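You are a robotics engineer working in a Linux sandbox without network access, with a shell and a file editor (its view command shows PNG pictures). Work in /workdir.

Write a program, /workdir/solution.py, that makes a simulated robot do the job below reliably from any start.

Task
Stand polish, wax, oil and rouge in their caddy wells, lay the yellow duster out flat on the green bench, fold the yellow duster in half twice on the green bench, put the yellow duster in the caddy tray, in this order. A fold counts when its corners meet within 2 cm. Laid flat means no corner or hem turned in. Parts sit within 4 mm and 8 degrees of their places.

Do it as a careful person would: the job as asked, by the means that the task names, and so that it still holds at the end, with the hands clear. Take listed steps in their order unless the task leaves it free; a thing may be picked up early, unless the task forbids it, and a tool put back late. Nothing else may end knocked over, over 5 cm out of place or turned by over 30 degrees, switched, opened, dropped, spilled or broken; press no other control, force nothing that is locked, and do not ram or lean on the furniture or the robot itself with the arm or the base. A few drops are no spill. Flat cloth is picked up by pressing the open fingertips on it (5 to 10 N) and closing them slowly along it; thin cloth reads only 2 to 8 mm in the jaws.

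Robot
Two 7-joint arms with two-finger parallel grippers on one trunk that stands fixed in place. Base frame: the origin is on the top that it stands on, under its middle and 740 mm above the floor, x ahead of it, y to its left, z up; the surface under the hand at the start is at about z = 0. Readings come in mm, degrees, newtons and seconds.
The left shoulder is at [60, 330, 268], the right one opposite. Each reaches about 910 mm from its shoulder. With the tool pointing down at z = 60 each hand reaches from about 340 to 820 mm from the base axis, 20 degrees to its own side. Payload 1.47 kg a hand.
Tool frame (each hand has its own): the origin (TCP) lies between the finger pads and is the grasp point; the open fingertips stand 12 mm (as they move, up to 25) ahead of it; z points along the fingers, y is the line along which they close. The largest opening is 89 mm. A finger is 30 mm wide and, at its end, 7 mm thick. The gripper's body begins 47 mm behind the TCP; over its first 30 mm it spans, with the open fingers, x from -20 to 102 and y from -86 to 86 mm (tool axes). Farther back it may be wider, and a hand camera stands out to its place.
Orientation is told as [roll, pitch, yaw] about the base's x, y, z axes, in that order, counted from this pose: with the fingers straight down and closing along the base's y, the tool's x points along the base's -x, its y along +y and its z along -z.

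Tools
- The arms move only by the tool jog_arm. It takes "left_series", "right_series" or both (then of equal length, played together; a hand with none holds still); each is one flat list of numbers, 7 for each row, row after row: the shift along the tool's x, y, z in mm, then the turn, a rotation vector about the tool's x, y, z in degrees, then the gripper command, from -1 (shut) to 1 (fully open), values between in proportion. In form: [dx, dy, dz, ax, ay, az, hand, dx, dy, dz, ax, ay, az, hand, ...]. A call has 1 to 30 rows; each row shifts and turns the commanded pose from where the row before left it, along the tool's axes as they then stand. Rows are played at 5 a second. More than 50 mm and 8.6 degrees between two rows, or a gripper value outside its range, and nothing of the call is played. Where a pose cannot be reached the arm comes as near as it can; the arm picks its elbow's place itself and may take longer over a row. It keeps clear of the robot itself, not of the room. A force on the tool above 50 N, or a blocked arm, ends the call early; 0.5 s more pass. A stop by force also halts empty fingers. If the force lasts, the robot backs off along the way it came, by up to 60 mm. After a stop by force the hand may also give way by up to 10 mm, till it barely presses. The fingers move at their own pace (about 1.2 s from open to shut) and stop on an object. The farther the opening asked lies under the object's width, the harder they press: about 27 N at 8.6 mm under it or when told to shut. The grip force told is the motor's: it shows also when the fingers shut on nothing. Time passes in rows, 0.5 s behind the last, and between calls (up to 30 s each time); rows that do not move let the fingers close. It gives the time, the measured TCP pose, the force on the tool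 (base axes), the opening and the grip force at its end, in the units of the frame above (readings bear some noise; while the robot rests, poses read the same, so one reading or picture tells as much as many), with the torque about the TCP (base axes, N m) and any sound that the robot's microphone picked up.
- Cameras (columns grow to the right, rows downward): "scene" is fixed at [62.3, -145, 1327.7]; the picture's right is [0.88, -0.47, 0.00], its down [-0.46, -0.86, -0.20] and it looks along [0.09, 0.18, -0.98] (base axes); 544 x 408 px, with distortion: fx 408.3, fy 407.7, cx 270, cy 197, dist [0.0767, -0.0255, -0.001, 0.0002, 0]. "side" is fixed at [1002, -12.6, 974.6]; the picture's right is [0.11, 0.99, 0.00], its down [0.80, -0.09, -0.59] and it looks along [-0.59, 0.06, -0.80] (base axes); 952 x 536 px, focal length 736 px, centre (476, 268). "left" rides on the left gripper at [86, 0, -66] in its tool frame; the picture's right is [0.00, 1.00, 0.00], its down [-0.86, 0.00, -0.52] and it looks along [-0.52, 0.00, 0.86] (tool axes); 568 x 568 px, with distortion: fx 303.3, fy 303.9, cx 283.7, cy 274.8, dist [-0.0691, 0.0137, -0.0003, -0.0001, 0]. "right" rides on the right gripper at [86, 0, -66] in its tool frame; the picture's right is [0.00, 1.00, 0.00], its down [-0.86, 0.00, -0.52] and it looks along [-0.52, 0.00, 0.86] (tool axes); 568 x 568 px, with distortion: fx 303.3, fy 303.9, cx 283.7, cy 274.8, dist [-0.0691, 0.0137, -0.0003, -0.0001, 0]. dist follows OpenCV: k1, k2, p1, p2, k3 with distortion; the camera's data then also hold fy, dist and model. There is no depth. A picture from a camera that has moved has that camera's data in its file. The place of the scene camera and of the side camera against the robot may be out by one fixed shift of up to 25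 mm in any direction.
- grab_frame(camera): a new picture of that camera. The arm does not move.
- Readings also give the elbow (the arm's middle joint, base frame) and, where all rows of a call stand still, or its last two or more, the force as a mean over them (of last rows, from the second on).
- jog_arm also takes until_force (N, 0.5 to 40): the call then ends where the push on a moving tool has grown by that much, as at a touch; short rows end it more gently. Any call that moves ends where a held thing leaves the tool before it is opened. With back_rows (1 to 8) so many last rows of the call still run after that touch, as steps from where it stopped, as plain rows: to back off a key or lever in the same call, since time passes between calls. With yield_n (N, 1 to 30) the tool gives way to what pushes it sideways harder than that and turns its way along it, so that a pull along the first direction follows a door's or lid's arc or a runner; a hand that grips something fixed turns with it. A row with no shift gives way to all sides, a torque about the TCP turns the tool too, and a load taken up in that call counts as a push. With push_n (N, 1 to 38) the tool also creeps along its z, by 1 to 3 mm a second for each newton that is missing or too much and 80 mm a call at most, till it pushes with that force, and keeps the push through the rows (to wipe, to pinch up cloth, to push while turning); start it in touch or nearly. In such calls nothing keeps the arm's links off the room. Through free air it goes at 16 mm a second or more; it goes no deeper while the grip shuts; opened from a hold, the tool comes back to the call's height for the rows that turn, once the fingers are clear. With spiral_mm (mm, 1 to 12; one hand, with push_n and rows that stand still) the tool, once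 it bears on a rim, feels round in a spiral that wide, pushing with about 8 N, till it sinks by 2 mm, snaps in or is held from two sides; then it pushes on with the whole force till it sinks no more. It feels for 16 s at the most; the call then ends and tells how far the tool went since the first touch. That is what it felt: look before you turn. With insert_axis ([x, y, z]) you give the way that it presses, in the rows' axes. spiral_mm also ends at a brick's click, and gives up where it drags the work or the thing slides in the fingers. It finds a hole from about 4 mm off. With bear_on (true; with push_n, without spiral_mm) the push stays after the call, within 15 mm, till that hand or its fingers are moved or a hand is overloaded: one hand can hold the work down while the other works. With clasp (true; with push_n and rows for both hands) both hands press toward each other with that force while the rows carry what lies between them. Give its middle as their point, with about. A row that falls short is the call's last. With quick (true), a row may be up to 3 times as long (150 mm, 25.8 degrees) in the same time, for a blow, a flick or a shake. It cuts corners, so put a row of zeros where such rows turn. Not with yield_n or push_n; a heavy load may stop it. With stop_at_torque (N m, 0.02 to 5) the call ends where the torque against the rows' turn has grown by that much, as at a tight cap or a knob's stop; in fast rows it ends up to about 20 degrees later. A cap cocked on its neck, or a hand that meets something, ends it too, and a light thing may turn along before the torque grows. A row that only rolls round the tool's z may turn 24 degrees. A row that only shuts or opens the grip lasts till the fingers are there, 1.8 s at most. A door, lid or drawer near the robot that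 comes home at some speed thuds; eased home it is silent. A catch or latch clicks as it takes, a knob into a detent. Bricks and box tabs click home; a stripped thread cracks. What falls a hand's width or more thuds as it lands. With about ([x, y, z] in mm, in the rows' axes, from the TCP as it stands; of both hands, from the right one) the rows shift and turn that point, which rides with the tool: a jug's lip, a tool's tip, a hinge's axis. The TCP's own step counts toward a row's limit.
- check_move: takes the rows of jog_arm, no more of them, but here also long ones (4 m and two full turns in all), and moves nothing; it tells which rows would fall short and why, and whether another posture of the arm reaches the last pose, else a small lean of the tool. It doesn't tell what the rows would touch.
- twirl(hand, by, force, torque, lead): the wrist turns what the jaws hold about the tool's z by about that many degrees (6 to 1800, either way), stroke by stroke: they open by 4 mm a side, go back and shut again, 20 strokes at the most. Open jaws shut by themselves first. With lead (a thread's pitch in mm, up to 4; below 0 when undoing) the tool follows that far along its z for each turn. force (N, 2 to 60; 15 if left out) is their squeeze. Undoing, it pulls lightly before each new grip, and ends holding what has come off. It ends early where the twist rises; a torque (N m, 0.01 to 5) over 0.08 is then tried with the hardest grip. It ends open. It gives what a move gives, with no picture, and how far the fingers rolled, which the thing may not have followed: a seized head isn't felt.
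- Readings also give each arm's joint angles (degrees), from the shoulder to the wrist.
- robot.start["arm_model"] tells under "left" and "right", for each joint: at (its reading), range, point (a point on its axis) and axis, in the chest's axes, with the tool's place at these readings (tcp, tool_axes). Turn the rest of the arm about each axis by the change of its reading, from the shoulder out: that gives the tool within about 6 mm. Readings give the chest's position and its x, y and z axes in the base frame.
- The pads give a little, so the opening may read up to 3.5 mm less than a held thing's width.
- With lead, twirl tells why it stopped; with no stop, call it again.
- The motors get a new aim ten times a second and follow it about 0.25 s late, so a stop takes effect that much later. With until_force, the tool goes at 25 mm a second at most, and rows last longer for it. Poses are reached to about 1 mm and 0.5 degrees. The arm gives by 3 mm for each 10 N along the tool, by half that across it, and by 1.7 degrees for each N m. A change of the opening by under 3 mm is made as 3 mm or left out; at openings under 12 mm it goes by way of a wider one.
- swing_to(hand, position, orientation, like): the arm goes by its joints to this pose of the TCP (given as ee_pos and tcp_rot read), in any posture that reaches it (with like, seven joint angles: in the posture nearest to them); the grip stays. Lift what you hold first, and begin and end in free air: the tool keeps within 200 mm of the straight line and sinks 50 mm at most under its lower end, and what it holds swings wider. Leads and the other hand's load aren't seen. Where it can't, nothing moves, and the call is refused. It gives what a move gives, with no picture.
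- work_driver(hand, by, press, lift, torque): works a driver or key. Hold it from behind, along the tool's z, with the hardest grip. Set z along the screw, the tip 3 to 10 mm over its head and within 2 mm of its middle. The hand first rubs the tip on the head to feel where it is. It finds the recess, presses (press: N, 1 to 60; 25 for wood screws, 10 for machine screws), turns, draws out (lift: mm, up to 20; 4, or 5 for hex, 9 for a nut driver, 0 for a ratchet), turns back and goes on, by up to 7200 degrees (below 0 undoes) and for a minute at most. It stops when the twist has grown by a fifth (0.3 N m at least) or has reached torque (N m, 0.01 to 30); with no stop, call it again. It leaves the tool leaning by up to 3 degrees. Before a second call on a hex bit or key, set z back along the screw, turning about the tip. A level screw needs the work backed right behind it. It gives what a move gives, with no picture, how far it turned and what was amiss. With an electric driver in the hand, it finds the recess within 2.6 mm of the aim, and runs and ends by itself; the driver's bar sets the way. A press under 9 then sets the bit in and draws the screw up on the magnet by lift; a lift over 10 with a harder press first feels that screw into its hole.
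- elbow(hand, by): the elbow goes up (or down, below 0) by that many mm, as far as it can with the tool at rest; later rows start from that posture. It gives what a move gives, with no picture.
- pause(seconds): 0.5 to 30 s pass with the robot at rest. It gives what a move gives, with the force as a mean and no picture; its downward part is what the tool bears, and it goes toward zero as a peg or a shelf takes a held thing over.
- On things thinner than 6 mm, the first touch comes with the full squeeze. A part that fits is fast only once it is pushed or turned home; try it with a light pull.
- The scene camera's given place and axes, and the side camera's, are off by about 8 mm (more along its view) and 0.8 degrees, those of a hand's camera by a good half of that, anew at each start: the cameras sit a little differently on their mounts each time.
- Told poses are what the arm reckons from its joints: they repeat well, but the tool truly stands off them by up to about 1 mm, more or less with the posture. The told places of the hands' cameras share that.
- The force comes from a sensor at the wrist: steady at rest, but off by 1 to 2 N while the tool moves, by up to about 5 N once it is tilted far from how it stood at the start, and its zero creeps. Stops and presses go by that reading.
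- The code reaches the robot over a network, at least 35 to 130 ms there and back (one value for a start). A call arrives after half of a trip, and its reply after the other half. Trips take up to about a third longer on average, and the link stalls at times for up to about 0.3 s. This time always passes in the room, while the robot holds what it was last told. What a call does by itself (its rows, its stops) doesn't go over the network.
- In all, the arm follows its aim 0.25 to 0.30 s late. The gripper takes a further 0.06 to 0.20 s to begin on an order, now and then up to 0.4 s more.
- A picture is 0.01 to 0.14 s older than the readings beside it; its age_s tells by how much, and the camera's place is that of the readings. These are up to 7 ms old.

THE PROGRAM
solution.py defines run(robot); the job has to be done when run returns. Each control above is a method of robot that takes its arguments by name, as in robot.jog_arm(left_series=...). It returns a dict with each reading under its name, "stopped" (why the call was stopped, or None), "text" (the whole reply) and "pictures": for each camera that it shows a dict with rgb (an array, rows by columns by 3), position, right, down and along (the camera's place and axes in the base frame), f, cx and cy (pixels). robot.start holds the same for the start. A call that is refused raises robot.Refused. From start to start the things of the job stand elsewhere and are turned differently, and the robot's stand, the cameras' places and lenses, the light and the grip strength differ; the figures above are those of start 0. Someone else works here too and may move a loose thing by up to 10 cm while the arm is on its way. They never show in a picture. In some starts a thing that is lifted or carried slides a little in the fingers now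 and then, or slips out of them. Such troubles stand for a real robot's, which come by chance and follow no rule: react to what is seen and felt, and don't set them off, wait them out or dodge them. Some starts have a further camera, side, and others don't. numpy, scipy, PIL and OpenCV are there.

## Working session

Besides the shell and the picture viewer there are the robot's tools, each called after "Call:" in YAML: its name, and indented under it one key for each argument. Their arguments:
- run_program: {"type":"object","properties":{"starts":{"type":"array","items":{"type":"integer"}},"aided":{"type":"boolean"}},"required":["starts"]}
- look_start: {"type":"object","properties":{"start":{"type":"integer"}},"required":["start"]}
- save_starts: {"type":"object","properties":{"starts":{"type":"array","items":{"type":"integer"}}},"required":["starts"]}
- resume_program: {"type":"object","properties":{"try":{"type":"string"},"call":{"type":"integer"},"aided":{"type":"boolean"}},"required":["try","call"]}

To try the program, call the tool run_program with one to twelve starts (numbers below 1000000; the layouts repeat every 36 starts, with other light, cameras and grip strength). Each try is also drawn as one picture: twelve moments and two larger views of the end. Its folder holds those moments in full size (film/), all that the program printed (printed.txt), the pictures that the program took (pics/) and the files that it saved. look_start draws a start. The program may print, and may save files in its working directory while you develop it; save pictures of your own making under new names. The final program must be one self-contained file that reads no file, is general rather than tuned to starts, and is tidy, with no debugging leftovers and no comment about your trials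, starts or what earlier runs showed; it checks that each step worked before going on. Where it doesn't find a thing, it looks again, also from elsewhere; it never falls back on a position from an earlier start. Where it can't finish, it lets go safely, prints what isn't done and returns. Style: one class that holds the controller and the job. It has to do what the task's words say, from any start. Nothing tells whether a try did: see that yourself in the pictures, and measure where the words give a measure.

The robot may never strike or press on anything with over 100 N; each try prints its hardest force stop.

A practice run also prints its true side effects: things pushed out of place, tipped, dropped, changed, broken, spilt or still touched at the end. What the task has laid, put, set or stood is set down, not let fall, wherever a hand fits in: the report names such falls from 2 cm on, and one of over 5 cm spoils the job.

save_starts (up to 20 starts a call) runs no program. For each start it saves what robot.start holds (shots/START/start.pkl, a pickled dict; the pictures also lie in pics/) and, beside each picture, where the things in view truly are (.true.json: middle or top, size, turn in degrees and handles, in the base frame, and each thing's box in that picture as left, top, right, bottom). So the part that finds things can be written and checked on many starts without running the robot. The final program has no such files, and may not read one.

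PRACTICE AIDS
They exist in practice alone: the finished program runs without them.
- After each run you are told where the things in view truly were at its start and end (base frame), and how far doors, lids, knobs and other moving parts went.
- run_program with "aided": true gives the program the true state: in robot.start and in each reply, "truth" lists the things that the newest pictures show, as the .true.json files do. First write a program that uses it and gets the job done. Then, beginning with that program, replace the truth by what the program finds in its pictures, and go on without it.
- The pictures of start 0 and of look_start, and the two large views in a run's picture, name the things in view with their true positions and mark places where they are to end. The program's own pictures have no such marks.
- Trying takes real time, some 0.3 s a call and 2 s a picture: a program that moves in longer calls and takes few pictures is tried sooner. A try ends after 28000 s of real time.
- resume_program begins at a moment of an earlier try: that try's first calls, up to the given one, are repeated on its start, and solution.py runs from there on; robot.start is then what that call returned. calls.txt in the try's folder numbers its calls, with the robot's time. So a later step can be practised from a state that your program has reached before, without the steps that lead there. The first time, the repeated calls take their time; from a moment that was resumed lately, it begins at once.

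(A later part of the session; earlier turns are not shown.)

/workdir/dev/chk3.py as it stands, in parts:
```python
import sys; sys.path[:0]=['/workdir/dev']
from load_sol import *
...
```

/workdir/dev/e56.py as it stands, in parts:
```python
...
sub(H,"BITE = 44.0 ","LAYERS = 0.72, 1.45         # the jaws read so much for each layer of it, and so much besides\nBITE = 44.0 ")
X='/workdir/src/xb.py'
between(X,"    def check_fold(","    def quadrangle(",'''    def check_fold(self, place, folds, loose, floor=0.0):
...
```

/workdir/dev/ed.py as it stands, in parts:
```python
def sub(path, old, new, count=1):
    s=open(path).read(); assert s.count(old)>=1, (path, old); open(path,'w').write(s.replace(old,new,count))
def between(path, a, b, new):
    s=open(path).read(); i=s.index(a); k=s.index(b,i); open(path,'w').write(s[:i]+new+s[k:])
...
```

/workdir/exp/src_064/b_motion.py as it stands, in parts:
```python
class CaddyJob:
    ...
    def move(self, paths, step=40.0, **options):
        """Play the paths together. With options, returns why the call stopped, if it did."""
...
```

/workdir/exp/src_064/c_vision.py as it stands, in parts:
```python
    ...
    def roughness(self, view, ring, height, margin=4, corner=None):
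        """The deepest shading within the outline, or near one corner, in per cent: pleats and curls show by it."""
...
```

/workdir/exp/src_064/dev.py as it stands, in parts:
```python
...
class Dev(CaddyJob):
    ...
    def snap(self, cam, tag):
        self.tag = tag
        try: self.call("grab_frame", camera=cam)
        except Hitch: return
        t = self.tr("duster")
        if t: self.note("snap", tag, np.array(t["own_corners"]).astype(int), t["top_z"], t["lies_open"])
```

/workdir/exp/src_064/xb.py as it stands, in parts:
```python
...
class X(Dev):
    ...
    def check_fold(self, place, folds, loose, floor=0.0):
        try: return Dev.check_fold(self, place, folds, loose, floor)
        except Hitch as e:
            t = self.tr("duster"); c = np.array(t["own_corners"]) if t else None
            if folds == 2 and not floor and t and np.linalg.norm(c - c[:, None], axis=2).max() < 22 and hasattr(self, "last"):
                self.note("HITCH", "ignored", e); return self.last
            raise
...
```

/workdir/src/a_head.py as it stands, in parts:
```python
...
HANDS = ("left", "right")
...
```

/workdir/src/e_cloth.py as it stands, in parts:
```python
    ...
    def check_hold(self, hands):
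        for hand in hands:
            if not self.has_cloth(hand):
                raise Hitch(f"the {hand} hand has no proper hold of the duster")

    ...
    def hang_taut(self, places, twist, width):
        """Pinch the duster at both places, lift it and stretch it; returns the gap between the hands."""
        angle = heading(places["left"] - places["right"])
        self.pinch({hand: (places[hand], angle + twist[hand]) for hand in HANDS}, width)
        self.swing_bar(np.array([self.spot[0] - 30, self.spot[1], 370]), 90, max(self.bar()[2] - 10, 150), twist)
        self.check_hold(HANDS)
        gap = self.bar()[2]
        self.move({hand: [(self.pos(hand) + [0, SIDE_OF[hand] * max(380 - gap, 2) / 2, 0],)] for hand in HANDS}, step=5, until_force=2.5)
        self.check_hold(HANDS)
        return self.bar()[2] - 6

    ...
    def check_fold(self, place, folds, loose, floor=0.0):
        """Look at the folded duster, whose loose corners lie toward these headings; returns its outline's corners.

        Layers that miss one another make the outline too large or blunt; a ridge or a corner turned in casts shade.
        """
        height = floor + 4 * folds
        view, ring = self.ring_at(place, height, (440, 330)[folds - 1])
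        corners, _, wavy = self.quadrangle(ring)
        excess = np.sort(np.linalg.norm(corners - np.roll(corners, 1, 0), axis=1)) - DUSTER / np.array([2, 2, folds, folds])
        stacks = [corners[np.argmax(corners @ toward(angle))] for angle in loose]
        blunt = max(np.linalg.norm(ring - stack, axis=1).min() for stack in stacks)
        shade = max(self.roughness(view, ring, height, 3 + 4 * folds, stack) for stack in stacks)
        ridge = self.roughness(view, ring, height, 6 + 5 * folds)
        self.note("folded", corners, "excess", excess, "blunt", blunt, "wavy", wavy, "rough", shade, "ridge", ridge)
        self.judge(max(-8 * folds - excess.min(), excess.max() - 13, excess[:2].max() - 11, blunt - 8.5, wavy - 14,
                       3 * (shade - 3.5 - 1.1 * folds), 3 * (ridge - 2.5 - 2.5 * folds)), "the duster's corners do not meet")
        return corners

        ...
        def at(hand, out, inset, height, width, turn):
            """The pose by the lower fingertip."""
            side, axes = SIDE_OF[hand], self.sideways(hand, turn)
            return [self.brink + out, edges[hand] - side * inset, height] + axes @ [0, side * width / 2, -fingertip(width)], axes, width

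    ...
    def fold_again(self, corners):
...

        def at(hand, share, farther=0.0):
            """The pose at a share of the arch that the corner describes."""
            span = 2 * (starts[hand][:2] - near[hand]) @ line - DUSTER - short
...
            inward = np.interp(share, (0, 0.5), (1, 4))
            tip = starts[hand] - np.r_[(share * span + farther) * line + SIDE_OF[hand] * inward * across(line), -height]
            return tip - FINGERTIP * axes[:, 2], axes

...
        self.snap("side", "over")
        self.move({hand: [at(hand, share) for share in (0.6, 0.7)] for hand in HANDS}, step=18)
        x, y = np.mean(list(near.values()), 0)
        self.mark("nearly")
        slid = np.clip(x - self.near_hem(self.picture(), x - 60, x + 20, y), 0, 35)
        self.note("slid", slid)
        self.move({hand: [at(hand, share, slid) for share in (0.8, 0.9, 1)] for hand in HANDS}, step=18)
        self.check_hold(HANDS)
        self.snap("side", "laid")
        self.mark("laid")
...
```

```bash
cd /workdir; python3 - <<'EOF'
import sys; sys.path.insert(0, '/workdir/dev')
from ed import *
sub(E, "self.roughness(view, ring, height, 3 + 4 * folds, stack)", "self.roughness(view, ring, height, 10 * folds - 3, stack)")
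sub(E, "ridge = self.roughness(view, ring, height, 6 + 5 * folds)", "ridge = self.roughness(view, ring, height, 2 + 9 * folds)")
between(E, '''        self.move({hand: [at(hand, share) for share in (0.6, 0.7)]''', '''        self.check_hold(HANDS)
        self.snap("side", "laid")''', '''        self.move({hand: [at(hand, share) for share in (0.6, 0.7, 0.8, 0.9, 1)] for hand in HANDS}, step=18)
        x, y = np.mean(list(near.values()), 0)
''')
sub(E, "def at(hand, share, farther=0.0):", "def at(hand, share):")
sub(E, "(share * span + farther) * line", "share * span * line")
sub('/workdir/src/xb.py', "folds == 2 and not floor and t", "folds == 2 and t")
EOF
./build.sh a_head b_motion c_vision c2_parts d_parts e_cloth dev xb x8; cat src/x8.py; grep -n "def fold_again" -A36 src/e_cloth.py
```

```text
def run(robot):
    j = X(robot); j.rng = rng = np.random.default_rng(int(robot.start["pictures"]["left"]["rgb"].sum())); j.limit = 2600
    j.v = dict(f2=(22, ((0, 20, 36, 54, 71, 85, 99, 12), (0, 18, 32, 46, 58, 68, 79, 12)), (18, 40, 62, 86, 108, 120, 122, 108)))
    try: j.note("MISSING", j.persist(j.fill_wells))
    except Hitch as e: j.note("FAILED", e)
    try:
        while True:
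            j.rounds = 70
            try: j.see_to_duster(); j.note("STOWED")
            except Hitch as e: j.note("FAILED", e); break
            if time.time() - j.t0 > 2000: break
    except TimeUp: pass
440:    def fold_again(self, corners):
441-        """Take the strip's far corners and lay them on its near ones."""
442-        near, line = self.turn_strip(corners)
443-        near = dict(zip(HANDS, near))
444-        self.take_corners({hand: (near[hand] + DUSTER * line)[1] for hand in HANDS}, 2, 18)
445-        starts = {hand: self.pos(hand) + FINGERTIP * self.ori(hand)[:, 2] for hand in HANDS}
446-        short, arch, rolls = self.f2()
447-
448-        def at(hand, share):
449-            """The pose at a share of the arch that the corner describes."""
450-            span = 2 * (starts[hand][:2] - near[hand]) @ line - DUSTER - short
451-            axes = self.sideways(hand, np.interp(share, (0, 0.03, 0.07, 0.13, 0.22, 0.33, 0.8, 1), rolls), np.interp(share, (0.1, 0.8), (63, 35)))
452-            height = np.interp(share, (0, 0.03, 0.07, 0.13, 0.22, 0.33, 0.53, 1), arch[hand == "right"])
453-            inward = np.interp(share, (0, 0.5), (1, 4))
454-            tip = starts[hand] - np.r_[share * span * line + SIDE_OF[hand] * inward * across(line), -height]
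455-            return tip - FINGERTIP * axes[:, 2], axes
456-
457-        self.move({hand: [at(hand, share) for share in (0.03, 0.07, 0.13, 0.22, 0.33, 0.43, 0.53)] for hand in HANDS}, step=18)
458-        self.snap("side", "over")
459-        self.move({hand: [at(hand, share) for share in (0.6, 0.7, 0.8, 0.9, 1)] for hand in HANDS}, step=18)
460-        x, y = np.mean(list(near.values()), 0)
461-        self.check_hold(HANDS)
462-        self.snap("side", "laid")
463-        self.mark("laid")
464-        hem = self.near_hem(self.picture(), x - 70, x + 20, y)
465-        self.grip.update(dict.fromkeys(HANDS, 2.0))
466-        self.move({hand: [(self.pos(hand) + [-0.8 * out, 0.6 * SIDE_OF[hand] * out, up], self.sideways(hand, roll, 35), 24, rows)
467-                          for out, up, roll, rows in ((8, 0, 108, 4), (8, 0, 108, 2), (32, 14, 100, 4), (45, 60, 90, 3), (30, 170, 60, 4))] for hand in HANDS})
468-        self.mark("fold2")
469-        corners = self.check_fold([hem + DUSTER / 4, y], 2, [135])
470-        self.note("lower half", np.sort(corners[:, 0])[2:].mean() - hem)
471-        self.judge(abs(np.sort(corners[:, 0])[2:].mean() - hem - DUSTER / 2) - 11, "the second fold is not in the middle")
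472-        return corners
473-
474-    # ---------------------------------------------------------------- putting it in the tray
475-
476-    def slide_out(self, corners):
```

```bash
cd /workdir; ls; wc -l src/*.py solution.py; cat build.sh
```

```text
build.sh
dev
exp
pics
runs
shots
solution.py
src
start0
viz
    94 src/a_head.py
   200 src/b_motion.py
   143 src/c2_parts.py
   260 src/c_vision.py
   303 src/d_parts.py
    33 src/dev.py
   551 src/e_cloth.py
     5 src/f_run.py
    27 src/x1.py
    42 src/x2.py
    89 src/x3.py
    30 src/x4.py
    28 src/x5.py
    11 src/x6.py
    34 src/x7.py
    12 src/x8.py
    23 src/x9.py
    28 src/xb.py
    24 src/xn.py
     8 src/xo.py
    17 src/xr.py
     1 src/xs.py
  1624 solution.py
  3587 total
#!/bin/bash
cd /workdir; out=""; for p in "$@"; do out="$out src/$p.py"; done; cat $out > solution.py; python3 -c "import ast;ast.parse(open('/workdir/solution.py').read())"
```

```bash
cd /workdir; cat src/dev.py src/xb.py src/x8.py src/f_run.py; cat src/e_cloth.py
```

```text
import time, pickle, json
class Dev(CaddyJob):
    def __init__(self, robot):
        super().__init__(robot); self.n = 0; self.t0 = time.time(); self.tag = ""
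        for h in HANDS:
            o = self.opening(h); self.grip[h] = OPEN if o > 80 else 0 if o < 15 else o
    def call(self, name, **kw):
        r = super().call(name, **kw); self.n += 1
        if name == "grab_frame":
            cam = kw["camera"]; d = dict(r["pictures"][cam])
            d.update(tag=self.tag, cam=cam, truth=r.get("truth"), n=self.n, mount=self.mount, caddy=self.caddy, spot=self.spot, now={k: v for k, v in self.now.items() if k.startswith(("left", "right"))})
            d["rgb"] = cv2.imencode(".png", d["rgb"][..., ::-1])[1].tobytes()
            pickle.dump(d, open("p%03d_%s_%s.pkl" % (self.n, cam, self.tag), "wb"))
        elif name != "check_move":
            print(self.n, r["t"], name, r["stopped"], *[(self.now[h + "_ee_pos"], self.now[h + "_joint angles"], self.now[h + "_elbow"], self.now[h + "_opening"], self.now[h + "_wrist_force"]) for h in HANDS], file=open("moves.txt", "a"))
            for h in HANDS:
                if r[h + "_elbow"][0] < -100: self.note("ELBOW", h, r[h + "_elbow"], self.pos(h))
        return r
    def note(self, *a):
        f = lambda x: np.round(x, 1).tolist() if isinstance(x, (np.ndarray, float, np.floating)) else [f(y) for y in x] if isinstance(x, (list, tuple)) else {k: f(v) for k, v in x.items()} if isinstance(x, dict) else x
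        print("[%d %.0fs %.0fr]" % (self.n, self.now["t"], time.time() - self.t0), *[f(x) for x in a], file=open("log.txt", "a"))
    def mark(self, tag): self.tag = tag
    def tr(self, name):
        for t in self.now.get("truth") or []:
            if name in t["name"]: return t
    def snap(self, cam, tag):
        self.tag = tag
        try: self.call("grab_frame", camera=cam)
        except Hitch: return
        t = self.tr("duster")
        if t: self.note("snap", tag, np.array(t["own_corners"]).astype(int), t["top_z"], t["lies_open"])
FULL = dict(polish='brass polish bottle', wax='wax tin', oil='small oil bottle', rouge='red rouge bar')
class TimeUp(Exception): pass
class X(Dev):
    limit = 2100
    def mark(self, tag):
        self.tag = tag
        if tag == "look" and time.time() - self.t0 > self.limit: raise TimeUp
    def picture(self, camera="left"):
        v = Dev.picture(self, camera); key = self.tag.split("_")[0]
        if key in FULL:
            t = self.tr(FULL[key])
            if t: self.note("PART", self.tag, t["centre"], t["yaw"], t["tilt"])
        elif key not in ("survey", "obl") and self.tr("duster"):
            t = self.tr("duster"); c = np.array(t["own_corners"])
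            self.note("TRUE", self.tag, c.astype(int), t["top_z"], 100 * t["lies_open"], "max", np.linalg.norm(c - c[:, None], axis=2).max())
        return v
    def f2(self):
        v = self.v["f2"]; v = v if isinstance(v, tuple) else v.pop(0) if self.v.get("seq") else v[self.rng.integers(len(v))]
        self.note("F2", v); return v
    def check_fold(self, place, folds, loose, floor=0.0):
        try: return Dev.check_fold(self, place, folds, loose, floor)
        except Hitch as e:
            t = self.tr("duster"); c = np.array(t["own_corners"]) if t else None
            if folds == 2 and t and np.linalg.norm(c - c[:, None], axis=2).max() < 22 and hasattr(self, "last"):
                self.note("HITCH", "ignored", e); return self.last
            raise
    def quadrangle(self, ring):
        r = Dev.quadrangle(ring); self.last = r[0]; return r
def run(robot):
    j = X(robot); j.rng = rng = np.random.default_rng(int(robot.start["pictures"]["left"]["rgb"].sum())); j.limit = 2600
    j.v = dict(f2=(22, ((0, 20, 36, 54, 71, 85, 99, 12), (0, 18, 32, 46, 58, 68, 79, 12)), (18, 40, 62, 86, 108, 120, 122, 108)))
    try: j.note("MISSING", j.persist(j.fill_wells))
    except Hitch as e: j.note("FAILED", e)
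    try:
        while True:
            j.rounds = 70
            try: j.see_to_duster(); j.note("STOWED")
            except Hitch as e: j.note("FAILED", e); break
            if time.time() - j.t0 > 2000: break
    except TimeUp: pass


def run(robot):
    undone = CaddyJob(robot).work()
    print("Not done: " + "; ".join(undone) if undone else "The job is done.")
    # ---------------------------------------------------------------- handling cloth

    def measure_bench(self):
        """Find the bench's far edge, the board's edge, and the place for the duster between them."""
        self.mark("bench")
        self.move({hand: [self.park(hand)] for hand in HANDS})
        self.scene_brink = self.bench_edges(self.picture("scene"))[0]
        self.brink, self.board_edge = self.bench_edges(self.look_from([400, 20, 560], [400, -80, 0], 180))
        self.spot = np.array([self.brink - 14, self.board_edge - 35]) - DUSTER / 2
        self.note("bench", self.brink, self.board_edge, self.scene_brink)

    def look_at_duster(self):
        """A picture from above and the duster's outline in it; it looks from elsewhere if need be."""
        x, y = self.spot
        for eye, target in (([x - 15, y + 100], [x - 15, y]), ([x, self.caddy[1] - 40], [x, self.caddy[1] - 40]),
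                            ([x - 60, y + 60], [x - 100, y - 200])):
            view = self.look_from([*eye, 560], [*target, 0], 180)
            ring = self.outline(view)
            if ring is not None and ring[:, 1].mean() < target[1] + 260:
                self.straighten("right")
                return view, ring
        self.rounds -= 15
        raise Hitch("the duster is nowhere to be seen")

    def floor_at(self, place):
        local = (place - self.caddy[:2]) @ rot([0, 0, self.caddy[2]])[:2, :2]
        return CADDY_FLOOR if np.all(np.abs(local) < CADDY_HALF) else 0.0

    def can_pinch(self, hand, place, yaw, width):
        point = np.array([*place, FINGERTIP + 2 + self.floor_at(place)])
        fingers = place + np.outer([-1, 1], across(toward(yaw))) * (width / 2 + 4)
        spread = 15 * abs(toward(yaw)[1]) + 6
        astride = fingers[:, 1].min() - spread < self.board_edge < fingers[:, 1].max() + spread
        return (self.can_reach(hand, point, tool(yaw)) and abs(self.roll_at(hand, point, tool(yaw))) < 165
                and fingers[:, 0].max() < self.brink - 2 and not astride
                and self.clearance(point, tool(yaw), width, self.obstacles(self.poses)) > 8)

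    def press(self, grips, width, push):
        """Press the fingertips on the cloth; grips are (place, yaw)."""
        floor = {hand: self.floor_at(place) for hand, (place, _) in grips.items()}
        self.move({hand: [(self.off_wall(hand, [*place, 130 + 3 * floor[hand]], tool(yaw)), tool(yaw), width)]
                   for hand, (place, yaw) in grips.items()})
        for hand in grips:
            self.straighten(hand)
        self.move({hand: [([*place, floor[hand] + 68],), ([*place, floor[hand] + 48],)] for hand, (place, _) in grips.items()})
        self.move({hand: [([*place, floor[hand] + fingertip(width) + 5],)] for hand, (place, _) in grips.items()}, step=4, until_force=6)
        self.move({hand: [(None, None, None, 3)] for hand in grips}, push_n=push)

    def pinch(self, grips, width):
        """Press the open fingertips on the cloth, shut them and lift a little."""
        self.press(grips, width, 9)
        if self.move({hand: [(None, None, 0, 6), (None, None, None, 3)] for hand in grips}, push_n=9):
            self.move({hand: [(None, None, 0, 5)] for hand in grips}, push_n=9)
        self.note("pinched", [(hand, self.pos(hand), self.force(hand), self.opening(hand)) for hand in grips])
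        self.check_hold(grips)
        self.move({hand: [(self.pos(hand) + 35 * UP,)] for hand in grips}, yield_n=30)
        self.note("lifted", [self.opening(hand) for hand in grips])
        self.check_hold(grips)

    def lift_off(self, hands):
        self.move({hand: [([*self.pos(hand)[:2], 90],)] for hand in hands}, yield_n=30)

    def check_hold(self, hands):
        for hand in hands:
            if not self.has_cloth(hand):
                raise Hitch(f"the {hand} hand has no proper hold of the duster")

    def let_go(self):
        """Set down whatever cloth the hands have, well on the bench, and take them up."""
        holding = [hand for hand in HANDS if self.has_cloth(hand)]
        self.grip.update({hand: 2.0 for hand in HANDS if self.grip[hand] == 0 and hand not in holding})
        if holding:
            middle = np.mean([self.pos(hand) for hand in holding], 0)
            shift = np.array([min(420 - middle[0], 0), 0, 0]) * (middle[2] > 80 or self.overboard)
            heights = [330] * self.overboard + [min(middle[2], 150)]
            self.move({hand: [(self.off_wall(hand, [*(self.pos(hand) + shift)[:2], z], self.ori(hand)),) for z in heights] for hand in holding})
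            self.move({hand: [([*self.pos(hand)[:2], FINGERTIP + 16],)] for hand in holding}, step=5, until_force=5)
        self.overboard = False
        self.grip.update({hand: max(self.grip[hand], 2.0) for hand in HANDS})
        self.move({hand: [(None, None, 50, 4)] for hand in HANDS}, yield_n=30)
        self.move({hand: [(self.off_wall(hand, [*self.pos(hand)[:2], max(self.pos(hand)[2], 170)], self.ori(hand)),)] for hand in HANDS},
                  yield_n=30)
        for hand in HANDS:
            self.untangle(hand)

    def carry(self, stages, twist, tilt=0, step=25.0):
        """Move the hands as the ends of a bar.

        A stage is (middle, heading from the right hand to the left, gap, lean toward +x, opening, rows);
        twist is each hand's yaw against the bar, and tilt swings its fingertips toward its camera.
        """
        paths = {hand: [] for hand in twist}
        for stage in stages:
            middle, angle, gap, lean, width, rows = (*stage, None, None, None)[:6]
            for hand in twist:
                point = middle + np.r_[toward(angle), 0] * SIDE_OF[hand] * gap / 2
                paths[hand].append((point, tool(angle + twist[hand], (lean or 0, 0)) @ rot([0, tilt, 0]), width, rows))
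        self.move(paths, step=step)

    def bar(self):
        span = self.pos("left") - self.pos("right")
        return (self.pos("left") + self.pos("right")) / 2, (heading(span) + 90) % 360 - 90, np.linalg.norm(span)

    def swing_bar(self, middle, angle, gap, twist):
        """Take the hands to another place and heading without their coming nearer to each other."""
        start, turn, _ = self.bar()
        stages = []
        for share in np.linspace(0, 1, 2 + int(abs(angle - turn) // 20))[1:]:
            point, now = start + share * (middle - start), turn + share * (angle - turn)
            for hand in HANDS:
                end = point + np.r_[toward(now), 0] * SIDE_OF[hand] * gap / 2
                point += self.off_wall(hand, end, tool(now + twist[hand])) - end
            stages.append((point, now, gap))
        self.carry(stages, twist, step=35)

    # ---------------------------------------------------------------- laying it flat

    @staticmethod
    def corner_grip(ring, tip, partner, width, least=14):
        """The place nearest to a tip where both fingers, closing across the line to the partner, stand on cloth."""
        along, contour = unit(partner - tip), ring.astype(np.float32)

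        def cost(offset):
            fingers = tip + offset[0] * along + np.outer(offset[1] + np.array([-1, 1]) * (width / 2 + 3), across(along))
            depth = min(cv2.pointPolygonTest(contour, tuple(map(float, finger)), True) for finger in fingers)
            return offset[0] + 0.7 * abs(offset[1]) + 3 * max(4 - depth, 0)

        ahead, aside = min(((ahead, aside) for ahead in range(least, 58, 4) for aside in range(-42, 43, 2)), key=cost)
        return tip + ahead * along + aside * across(along)

    def twist_for(self, places, width):
        """Yaws against the bar with which both hands can pinch at these places and swing it level, or None."""
        span = places["left"] - places["right"]
        angle = (heading(span) + 90) % 360 - 90
        for twists, least in (((180, 0), 150), ((0, 0), 190), ((180, 180), 190), ((0, 180), 270)):
            twist = dict(zip(HANDS, twists))
            rolls = [[self.roll_at(hand, np.array([*place, 100]), tool(turn + twist[hand]))
                      for place, turn in ((places[hand], angle), (self.spot + [0, 150 * SIDE_OF[hand]], 90))] for hand in HANDS]
            if np.linalg.norm(span) > least and np.abs(np.diff(rolls)).max() < 160 and all(
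                    self.can_pinch(hand, places[hand], angle + twist[hand], width) for hand in HANDS):
                return twist
        return None

    def best_pair(self, ring, tips, tried, width):
        """Where to pinch the two tips most likely to be the ends of one hem, and the twist; or None."""
        pairs = []
        for left in tips:
            for right in tips:
                span = left["place"] - right["place"]
                chord, slant = np.linalg.norm(span), abs((heading(span) + 90) % 360 - 180)
                if chord < 185 or slant > (105 if chord > 280 and span[0] > 0 else 72):
                    continue
                steps = (left["index"] - right["index"]) % len(ring)
                way = 2.0 * min(steps, len(ring) - steps)
                straight = np.exp(-(((way - chord) / 30) ** 2))
                stale = sum(np.linalg.norm(tip["place"] - place) < 60 for tip in (left, right) for place in tried)
                worth = (left["odds"] + right["odds"] + straight * (0.5 + 1.5 * np.exp(-(((way - DUSTER) / 12) ** 2)))
                         - 0.9 * (chord > DUSTER + 20) - 0.3 * stale - 0.002 * slant + self.rng.uniform(0, 0.2))
                pairs.append((worth, left["place"], right["place"]))
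        self.note("tips", [(t["place"], round(t["odds"], 2)) for t in tips])
        for worth, left, right in sorted(pairs, key=lambda pair: -pair[0]):
            places = {"left": self.corner_grip(ring, left, right, width), "right": self.corner_grip(ring, right, left, width)}
            twist = self.twist_for(places, width)
            if twist:
                self.note("pair", worth, places, twist, "width", width)
                return places, twist
        return None

    def draw_out(self, ring, tips):
        """Hang the duster from one place and trail it across the bench."""
        x, y = self.spot
        grips = [(tip["place"] + unit(sum(tip["edges"])) * (BITE / 2 + 4), heading(sum(tip["edges"])) % 180 + 90)
                 for tip in sorted(tips, key=lambda tip: -tip["odds"] - self.rng.uniform(0, 0.3))]
        grips += [(point + unit(ring.mean(0) - point) * 40, yaw) for point in self.rng.permutation(ring)[:30] for yaw in (180, 90, 270)]
        hands = HANDS[::-1] if ring[:, 1].mean() < self.board_edge - 50 else HANDS
        hand, place, yaw = next(((hand, *grip) for grip in grips for hand in hands if self.can_pinch(hand, *grip, BITE)), (None,) * 3)
        if hand is None:
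< truncated lines 256-376 >
...              self.mark("hauled")
                    view, ring = self.look_at_duster()
                if self.lies_flat(view, ring):
                    return ring
                covers.append(self.cover(ring))
                stuck = len(covers) > 5 and max(covers[-5:]) < min(max(covers[:-5]) + 0.04, 0.75)
                width = self.rng.choice([BITE, BITE + 8])
                hems.append(None if stuck else self.by_hem(ring, width, hems))
                if hems[-1]:
                    continue
                tips = self.tips(view, ring)
                pair = None if stuck or ring[:, 1].mean() > self.board_edge else self.best_pair(ring, tips, tried, width)
                if pair:
                    tried += pair[0].values()
                    tried = 2 * self.lay_outward(self.hang_taut(*pair, width), pair[1])
                else:
                    tried, covers = [], []
                    self.draw_out(ring, tips)
            except Hitch as hitch:
                self.note("HITCH", hitch)
                self.persist(self.let_go)
        raise Hitch("the duster would not lie flat")

    # ---------------------------------------------------------------- folding it

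    @staticmethod
    def midline(corners, direction):
        """Ends of the outline's middle line that runs most nearly along direction: (left, right)."""
        middles = (corners + np.roll(corners, -1, 0)) / 2
        k = np.argmax((middles - np.roll(middles, 2, 0)) @ direction)
        return middles[k], middles[k - 2]

    def lay_folded(self, y, gap, twist, hang, tilt=0):
        """Let down beyond the bench's edge what hangs so far below the hands, draw it in and let go.

        The edge strokes the layers together, where landing end on would turn their hems under.
        """
        out, end = self.brink + 26, self.brink - hang - 7
        self.check_hold(twist)
        self.overboard = True
        self.carry([([out, y, hang + 22], 90, gap, 16), ([out, y, hang + 22], 90, gap, 16, None, 4)], twist, tilt)
        self.snap("side", "hung")
        self.carry([([out, y, 80], 90, gap, 18), ([out - 60, y, 55], 90, gap, 18), ([end, y, 38], 90, gap, 20)], twist, tilt)
        self.check_hold(twist)
        self.overboard = False
        self.carry([([end - 10, y, 40], 90, gap, 20, 40, 4), ([end - 10, y, 40], 90, gap, 20, None, 2),
                    ([end - 10, y, 75], 90, gap, 20), ([end - 10, y, 130], 90, gap, 20)], twist, tilt)
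        return np.array([end + 0.4 * hang, y])

    def ring_at(self, place, height, distance):
        """A picture of the folded duster from above, and its outline."""
        view = self.look_from([place[0] - 20, place[1], height + distance], [*place, height], 180)
        ring = self.outline(view, height)
        if ring is None:
            raise Hitch("the duster is not where it was laid")
        return view, ring

    def check_fold(self, place, folds, loose, floor=0.0):
        """Look at the folded duster, whose loose corners lie toward these headings; returns its outline's corners.

        Layers that miss one another make the outline too large or blunt; a ridge or a corner turned in casts shade.
        """
        height = floor + 4 * folds
        view, ring = self.ring_at(place, height, (440, 330)[folds - 1])
        corners, _, wavy = self.quadrangle(ring)
        excess = np.sort(np.linalg.norm(corners - np.roll(corners, 1, 0), axis=1)) - DUSTER / np.array([2, 2, folds, folds])
        stacks = [corners[np.argmax(corners @ toward(angle))] for angle in loose]
        blunt = max(np.linalg.norm(ring - stack, axis=1).min() for stack in stacks)
        shade = max(self.roughness(view, ring, height, 10 * folds - 3, stack) for stack in stacks)
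        ridge = self.roughness(view, ring, height, 2 + 9 * folds)
        self.note("folded", corners, "excess", excess, "blunt", blunt, "wavy", wavy, "rough", shade, "ridge", ridge)
        self.judge(max(-8 * folds - excess.min(), excess.max() - 13, excess[:2].max() - 11, blunt - 8.5, wavy - 14,
                       3 * (shade - 3.5 - 1.1 * folds), 3 * (ridge - 2.5 - 2.5 * folds)), "the duster's corners do not meet")
        return corners

    def fold_once(self, corners):
        """Lift the duster by its middle line, so that its halves hang together, and lay it down."""
        ends = self.midline(corners, toward(90))
        line, twist = unit(ends[0] - ends[1]), {"left": 180, "right": 0}
        self.pinch({hand: (end - SIDE_OF[hand] * 14 * line, heading(line) + twist[hand]) for hand, end in zip(HANDS, ends)}, 52)
        middle, angle, gap = self.bar()
        self.carry([([*middle[:2], 200], angle, gap)], twist)
        place = self.lay_folded(self.spot[1], gap, twist, 178)
        self.mark("fold1")
        return self.check_fold(place, 1, (45, -45))

    def turn_strip(self, corners):
        """Turn the strip to the left and slide it until one end reaches over the bench's edge; returns its near corners and its direction."""
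        near, far = self.midline(corners, toward(90))
        half = np.linalg.norm(near - far) / 2 - 1
        goal = np.array([self.brink + OVERHANG - half, self.board_edge - 115])
        for _ in range(3):
            line = unit(near - far)
            middle, angle = near - half * line, heading(line) % 360
            if abs(angle - 180) < 2.5 and np.all(np.abs(middle - goal) < [5, 20]):
                return sorted(corners[np.argsort(corners[:, 0])[:2]], key=lambda corner: -corner[1]), -line
            self.press({hand: (middle + (12 + 105 * SIDE_OF[hand]) * line, angle) for hand in HANDS}, 80, 8)
            turns = np.linspace(angle, 180, 2 + int(abs(180 - angle) // 8))[1:]
            centres = np.linspace(middle, [goal[0] - 25, middle[1]], len(turns) + 1)[1:] if len(turns) > 3 else [middle] * len(turns)
            self.move({hand: [([*(centre + (12 + 105 * SIDE_OF[hand]) * toward(turn)), self.pos(hand)[2]], tool(turn))
                              for centre, turn in (*zip(centres, turns), (goal, 180), (goal, 180))] for hand in HANDS}, step=11, push_n=8)
            self.persist(self.lift_off, HANDS)
            self.move({"right": [([480, -300, 200],)], "left": [([*self.pos("left")[:2], 200],)]})
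            self.mark("turned")
            view, ring = self.ring_at(goal, 4, 440)
            corners = self.quadrangle(ring)[0]
            rough = self.roughness(view, np.minimum(ring, [self.brink - 10, np.inf]), 4, 7)
            self.note("turned", corners, "rough", rough)
            self.judge(3 * (rough - 5.6), "the duster's layers have slid on each other")
            near, far = self.midline(corners, toward(180))
        raise Hitch("the folded duster would not slide to the bench's edge")

    @staticmethod
    def sideways(hand, roll, tilt=63):
        """The tool pointing toward the other hand's side; roll turns its jaws over toward the robot."""
        return rot([0, 0, -15 * SIDE_OF[hand]]) @ tool(180 - SIDE_OF[hand] * roll, (0, -SIDE_OF[hand] * tilt))

    def take_corners(self, edges, layers, roll):
        """Take overhanging corners by their faces, the lower finger coming up from beneath; edges are their y."""
        def at(hand, out, inset, height, width, turn):
            """The pose by the lower fingertip."""
            side, axes = SIDE_OF[hand], self.sideways(hand, turn)
            return [self.brink + out, edges[hand] - side * inset, height] + axes @ [0, side * width / 2, -fingertip(width)], axes, width

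        self.move({hand: [at(hand, 30, -30, 110, OPEN, 0), at(hand, 34, -14, 20, OPEN, -20)] for hand in edges})
        for hand in edges:
            self.straighten(hand)
        for out in (20, 25):
            scoop = (34, -14, -56, OPEN, -20), (out, 40, -56, OPEN, -20), (out, 40, -28, 70, -20), (out + 1, 36, 0, 40, 0)
            if not self.move({hand: [(*at(hand, *stage), 1) for stage in scoop] for hand in edges}, step=10, until_force=12):
                break
            self.note("SCOOP", out, self.now["stopped"])
            self.move({hand: [(self.pos(hand) + [20, 20 * SIDE_OF[hand], -10],), at(hand, 40, -30, -40, OPEN, -20)] for hand in edges}, step=10, yield_n=10)
        else:
            raise Hitch("a hand met something at the bench's edge")
        self.snap("left", "under")
        self.move({hand: [(*at(hand, out + 1 - roll / 9, 36, roll / 4, width, roll), 3) for width in (20, 0, 0)] for hand in edges})
        self.note("pinched", [(hand, self.pos(hand), self.force(hand), self.opening(hand)) for hand in edges])
        self.snap("left", "clamped")
        self.check_hold(edges)
        self.judge(2 * max(np.polyval(LAYERS, layers - 0.7) - self.opening(hand) for hand in edges), "the jaws have missed a layer")

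    def fold_again(self, corners):
        """Take the strip's far corners and lay them on its near ones."""
        near, line = self.turn_strip(corners)
        near = dict(zip(HANDS, near))
        self.take_corners({hand: (near[hand] + DUSTER * line)[1] for hand in HANDS}, 2, 18)
        starts = {hand: self.pos(hand) + FINGERTIP * self.ori(hand)[:, 2] for hand in HANDS}
        short, arch, rolls = self.f2()

        def at(hand, share):
            """The pose at a share of the arch that the corner describes."""
            span = 2 * (starts[hand][:2] - near[hand]) @ line - DUSTER - short
            axes = self.sideways(hand, np.interp(share, (0, 0.03, 0.07, 0.13, 0.22, 0.33, 0.8, 1), rolls), np.interp(share, (0.1, 0.8), (63, 35)))
            height = np.interp(share, (0, 0.03, 0.07, 0.13, 0.22, 0.33, 0.53, 1), arch[hand == "right"])
            inward = np.interp(share, (0, 0.5), (1, 4))
            tip = starts[hand] - np.r_[share * span * line + SIDE_OF[hand] * inward * across(line), -height]
            return tip - FINGERTIP * axes[:, 2], axes

        self.move({hand: [at(hand, share) for share in (0.03, 0.07, 0.13, 0.22, 0.33, 0.43, 0.53)] for hand in HANDS}, step=18)
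        self.snap("side", "over")
        self.move({hand: [at(hand, share) for share in (0.6, 0.7, 0.8, 0.9, 1)] for hand in HANDS}, step=18)
        x, y = np.mean(list(near.values()), 0)
        self.check_hold(HANDS)
        self.snap("side", "laid")
        self.mark("laid")
        hem = self.near_hem(self.picture(), x - 70, x + 20, y)
        self.grip.update(dict.fromkeys(HANDS, 2.0))
        self.move({hand: [(self.pos(hand) + [-0.8 * out, 0.6 * SIDE_OF[hand] * out, up], self.sideways(hand, roll, 35), 24, rows)
                          for out, up, roll, rows in ((8, 0, 108, 4), (8, 0, 108, 2), (32, 14, 100, 4), (45, 60, 90, 3), (30, 170, 60, 4))] for hand in HANDS})
        self.mark("fold2")
        corners = self.check_fold([hem + DUSTER / 4, y], 2, [135])
        self.note("lower half", np.sort(corners[:, 0])[2:].mean() - hem)
        self.judge(abs(np.sort(corners[:, 0])[2:].mean() - hem - DUSTER / 2) - 11, "the second fold is not in the middle")
        return corners

    # ---------------------------------------------------------------- putting it in the tray

    def slide_out(self, corners):
        """Turn the folded duster and slide it until its loose hems reach over the bench's edge; returns y of its four corners."""
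        middle = corners.mean(0)
        diagonal = corners[np.argmax(corners @ toward(135))] - middle
        half = np.linalg.norm(diagonal) / np.sqrt(2)
        self.press({"left": (middle, 135 + heading(diagonal))}, 80, 6)
        goal = np.array([self.brink + OVERHANG - half, self.board_edge - 150, self.pos("left")[2]])
        self.go("left", ([middle[0] + 40, *goal[1:]], tool(180), None, 14), (goal, None, None, 10), (None, None, None, 2), push_n=6)
        self.persist(self.lift_off, ["left"])
        self.snap("left", "slid")
        return goal[1] + half

    def stow(self, corners):
        """Take the folded duster by its four corners and lay it in the tray, turned over.

        Laying it down draws the upper layers back, which makes up for what the last fold took from the other half.
        """
        self.persist(self.survey)
        self.take_corners({"left": self.slide_out(corners)}, 4, 0)
        way, middle = toward(315 + self.caddy[2]), self.on_caddy(self.caddy, TRAY)[:2]
        axes = tool(heading(way) - 90, -22 * way) @ rot([0, 28, 0])

        def at(x, y, height):
            """The pose by the fingertips over the tray, with the duster's diagonal hanging from them."""
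            return self.off_wall("left", self.on_caddy(self.caddy, TRAY + [x, y], CADDY_FLOOR + height) - FINGERTIP * axes[:, 2], axes), axes

        point = self.pos("left")
        self.go("left", (point + [-10, -10, 50],), ([*(point[:2] - 80), 260], tool(180) @ rot([0, 28, 0])), (point * [0, 1, 0] + [500, 0, 310], axes),
                at(-35, 62, 275), at(-47, 85, 250), (None, None, None, 3), step=25)
        self.snap("side", "hung")
        self.snap("left", "hung")
        self.go("left", at(-64, 107, 222), at(-61, 102, 199), at(0, 30, 102), at(62, -36, 18), step=15)
        self.check_hold(["left"])
        self.snap("left", "laid")
        self.snap("side", "laid")
        point = self.pos("left")
        self.grip["left"] = 2.0
        self.go("left", (point + [*(10 * way), 3], None, 28, 4), (None, None, None, 2), (point + [*(25 * way), 40],), (point + [*(35 * way), 120],), step=15)
        self.mark("stowed")
        corners = self.check_fold(middle, 2, [-45], CADDY_FLOOR)
        if np.any(np.abs((corners - middle) @ rot([0, 0, self.caddy[2]])[:2, :2]) > TRAY_HALF + 4):
            raise Hitch("the duster is not within the tray")

    # ---------------------------------------------------------------- the job

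    def see_to_duster(self):
        """Spread, fold and stow the duster, beginning anew whenever a step comes out badly."""
        self.persist(self.measure_bench)
        while True:
            corners = self.quadrangle(self.spread())[0]
            self.untidy = False
            self.note("FLAT")
            try:
                return self.stow(self.fold_again(self.fold_once(corners)))
            except Hitch as hitch:
                self.note("CYCLE HITCH", hitch)
                self.persist(self.let_go)

    def work(self):
        """Do the job; returns what is left undone."""
        undone = []
        try:
            self.persist(self.fill_wells)
            self.see_to_duster()
            if self.untidy:
                undone.append("the duster is in the tray, but its corners may not meet")
        except Hitch as hitch:
            undone.append(f"the duster is not folded in the tray: {hitch}")
        try:
            self.persist(self.let_go)
            poses = self.persist(self.find_parts, PARTS)
            undone += [f"the {name} is not in its well" for name in PARTS if not self.in_well(name, poses.get(name))]
            self.move({hand: [self.park(hand)] for hand in HANDS})
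        except Hitch as hitch:
            undone.append(f"the parts could not be checked: {hitch}")
        return undone
```

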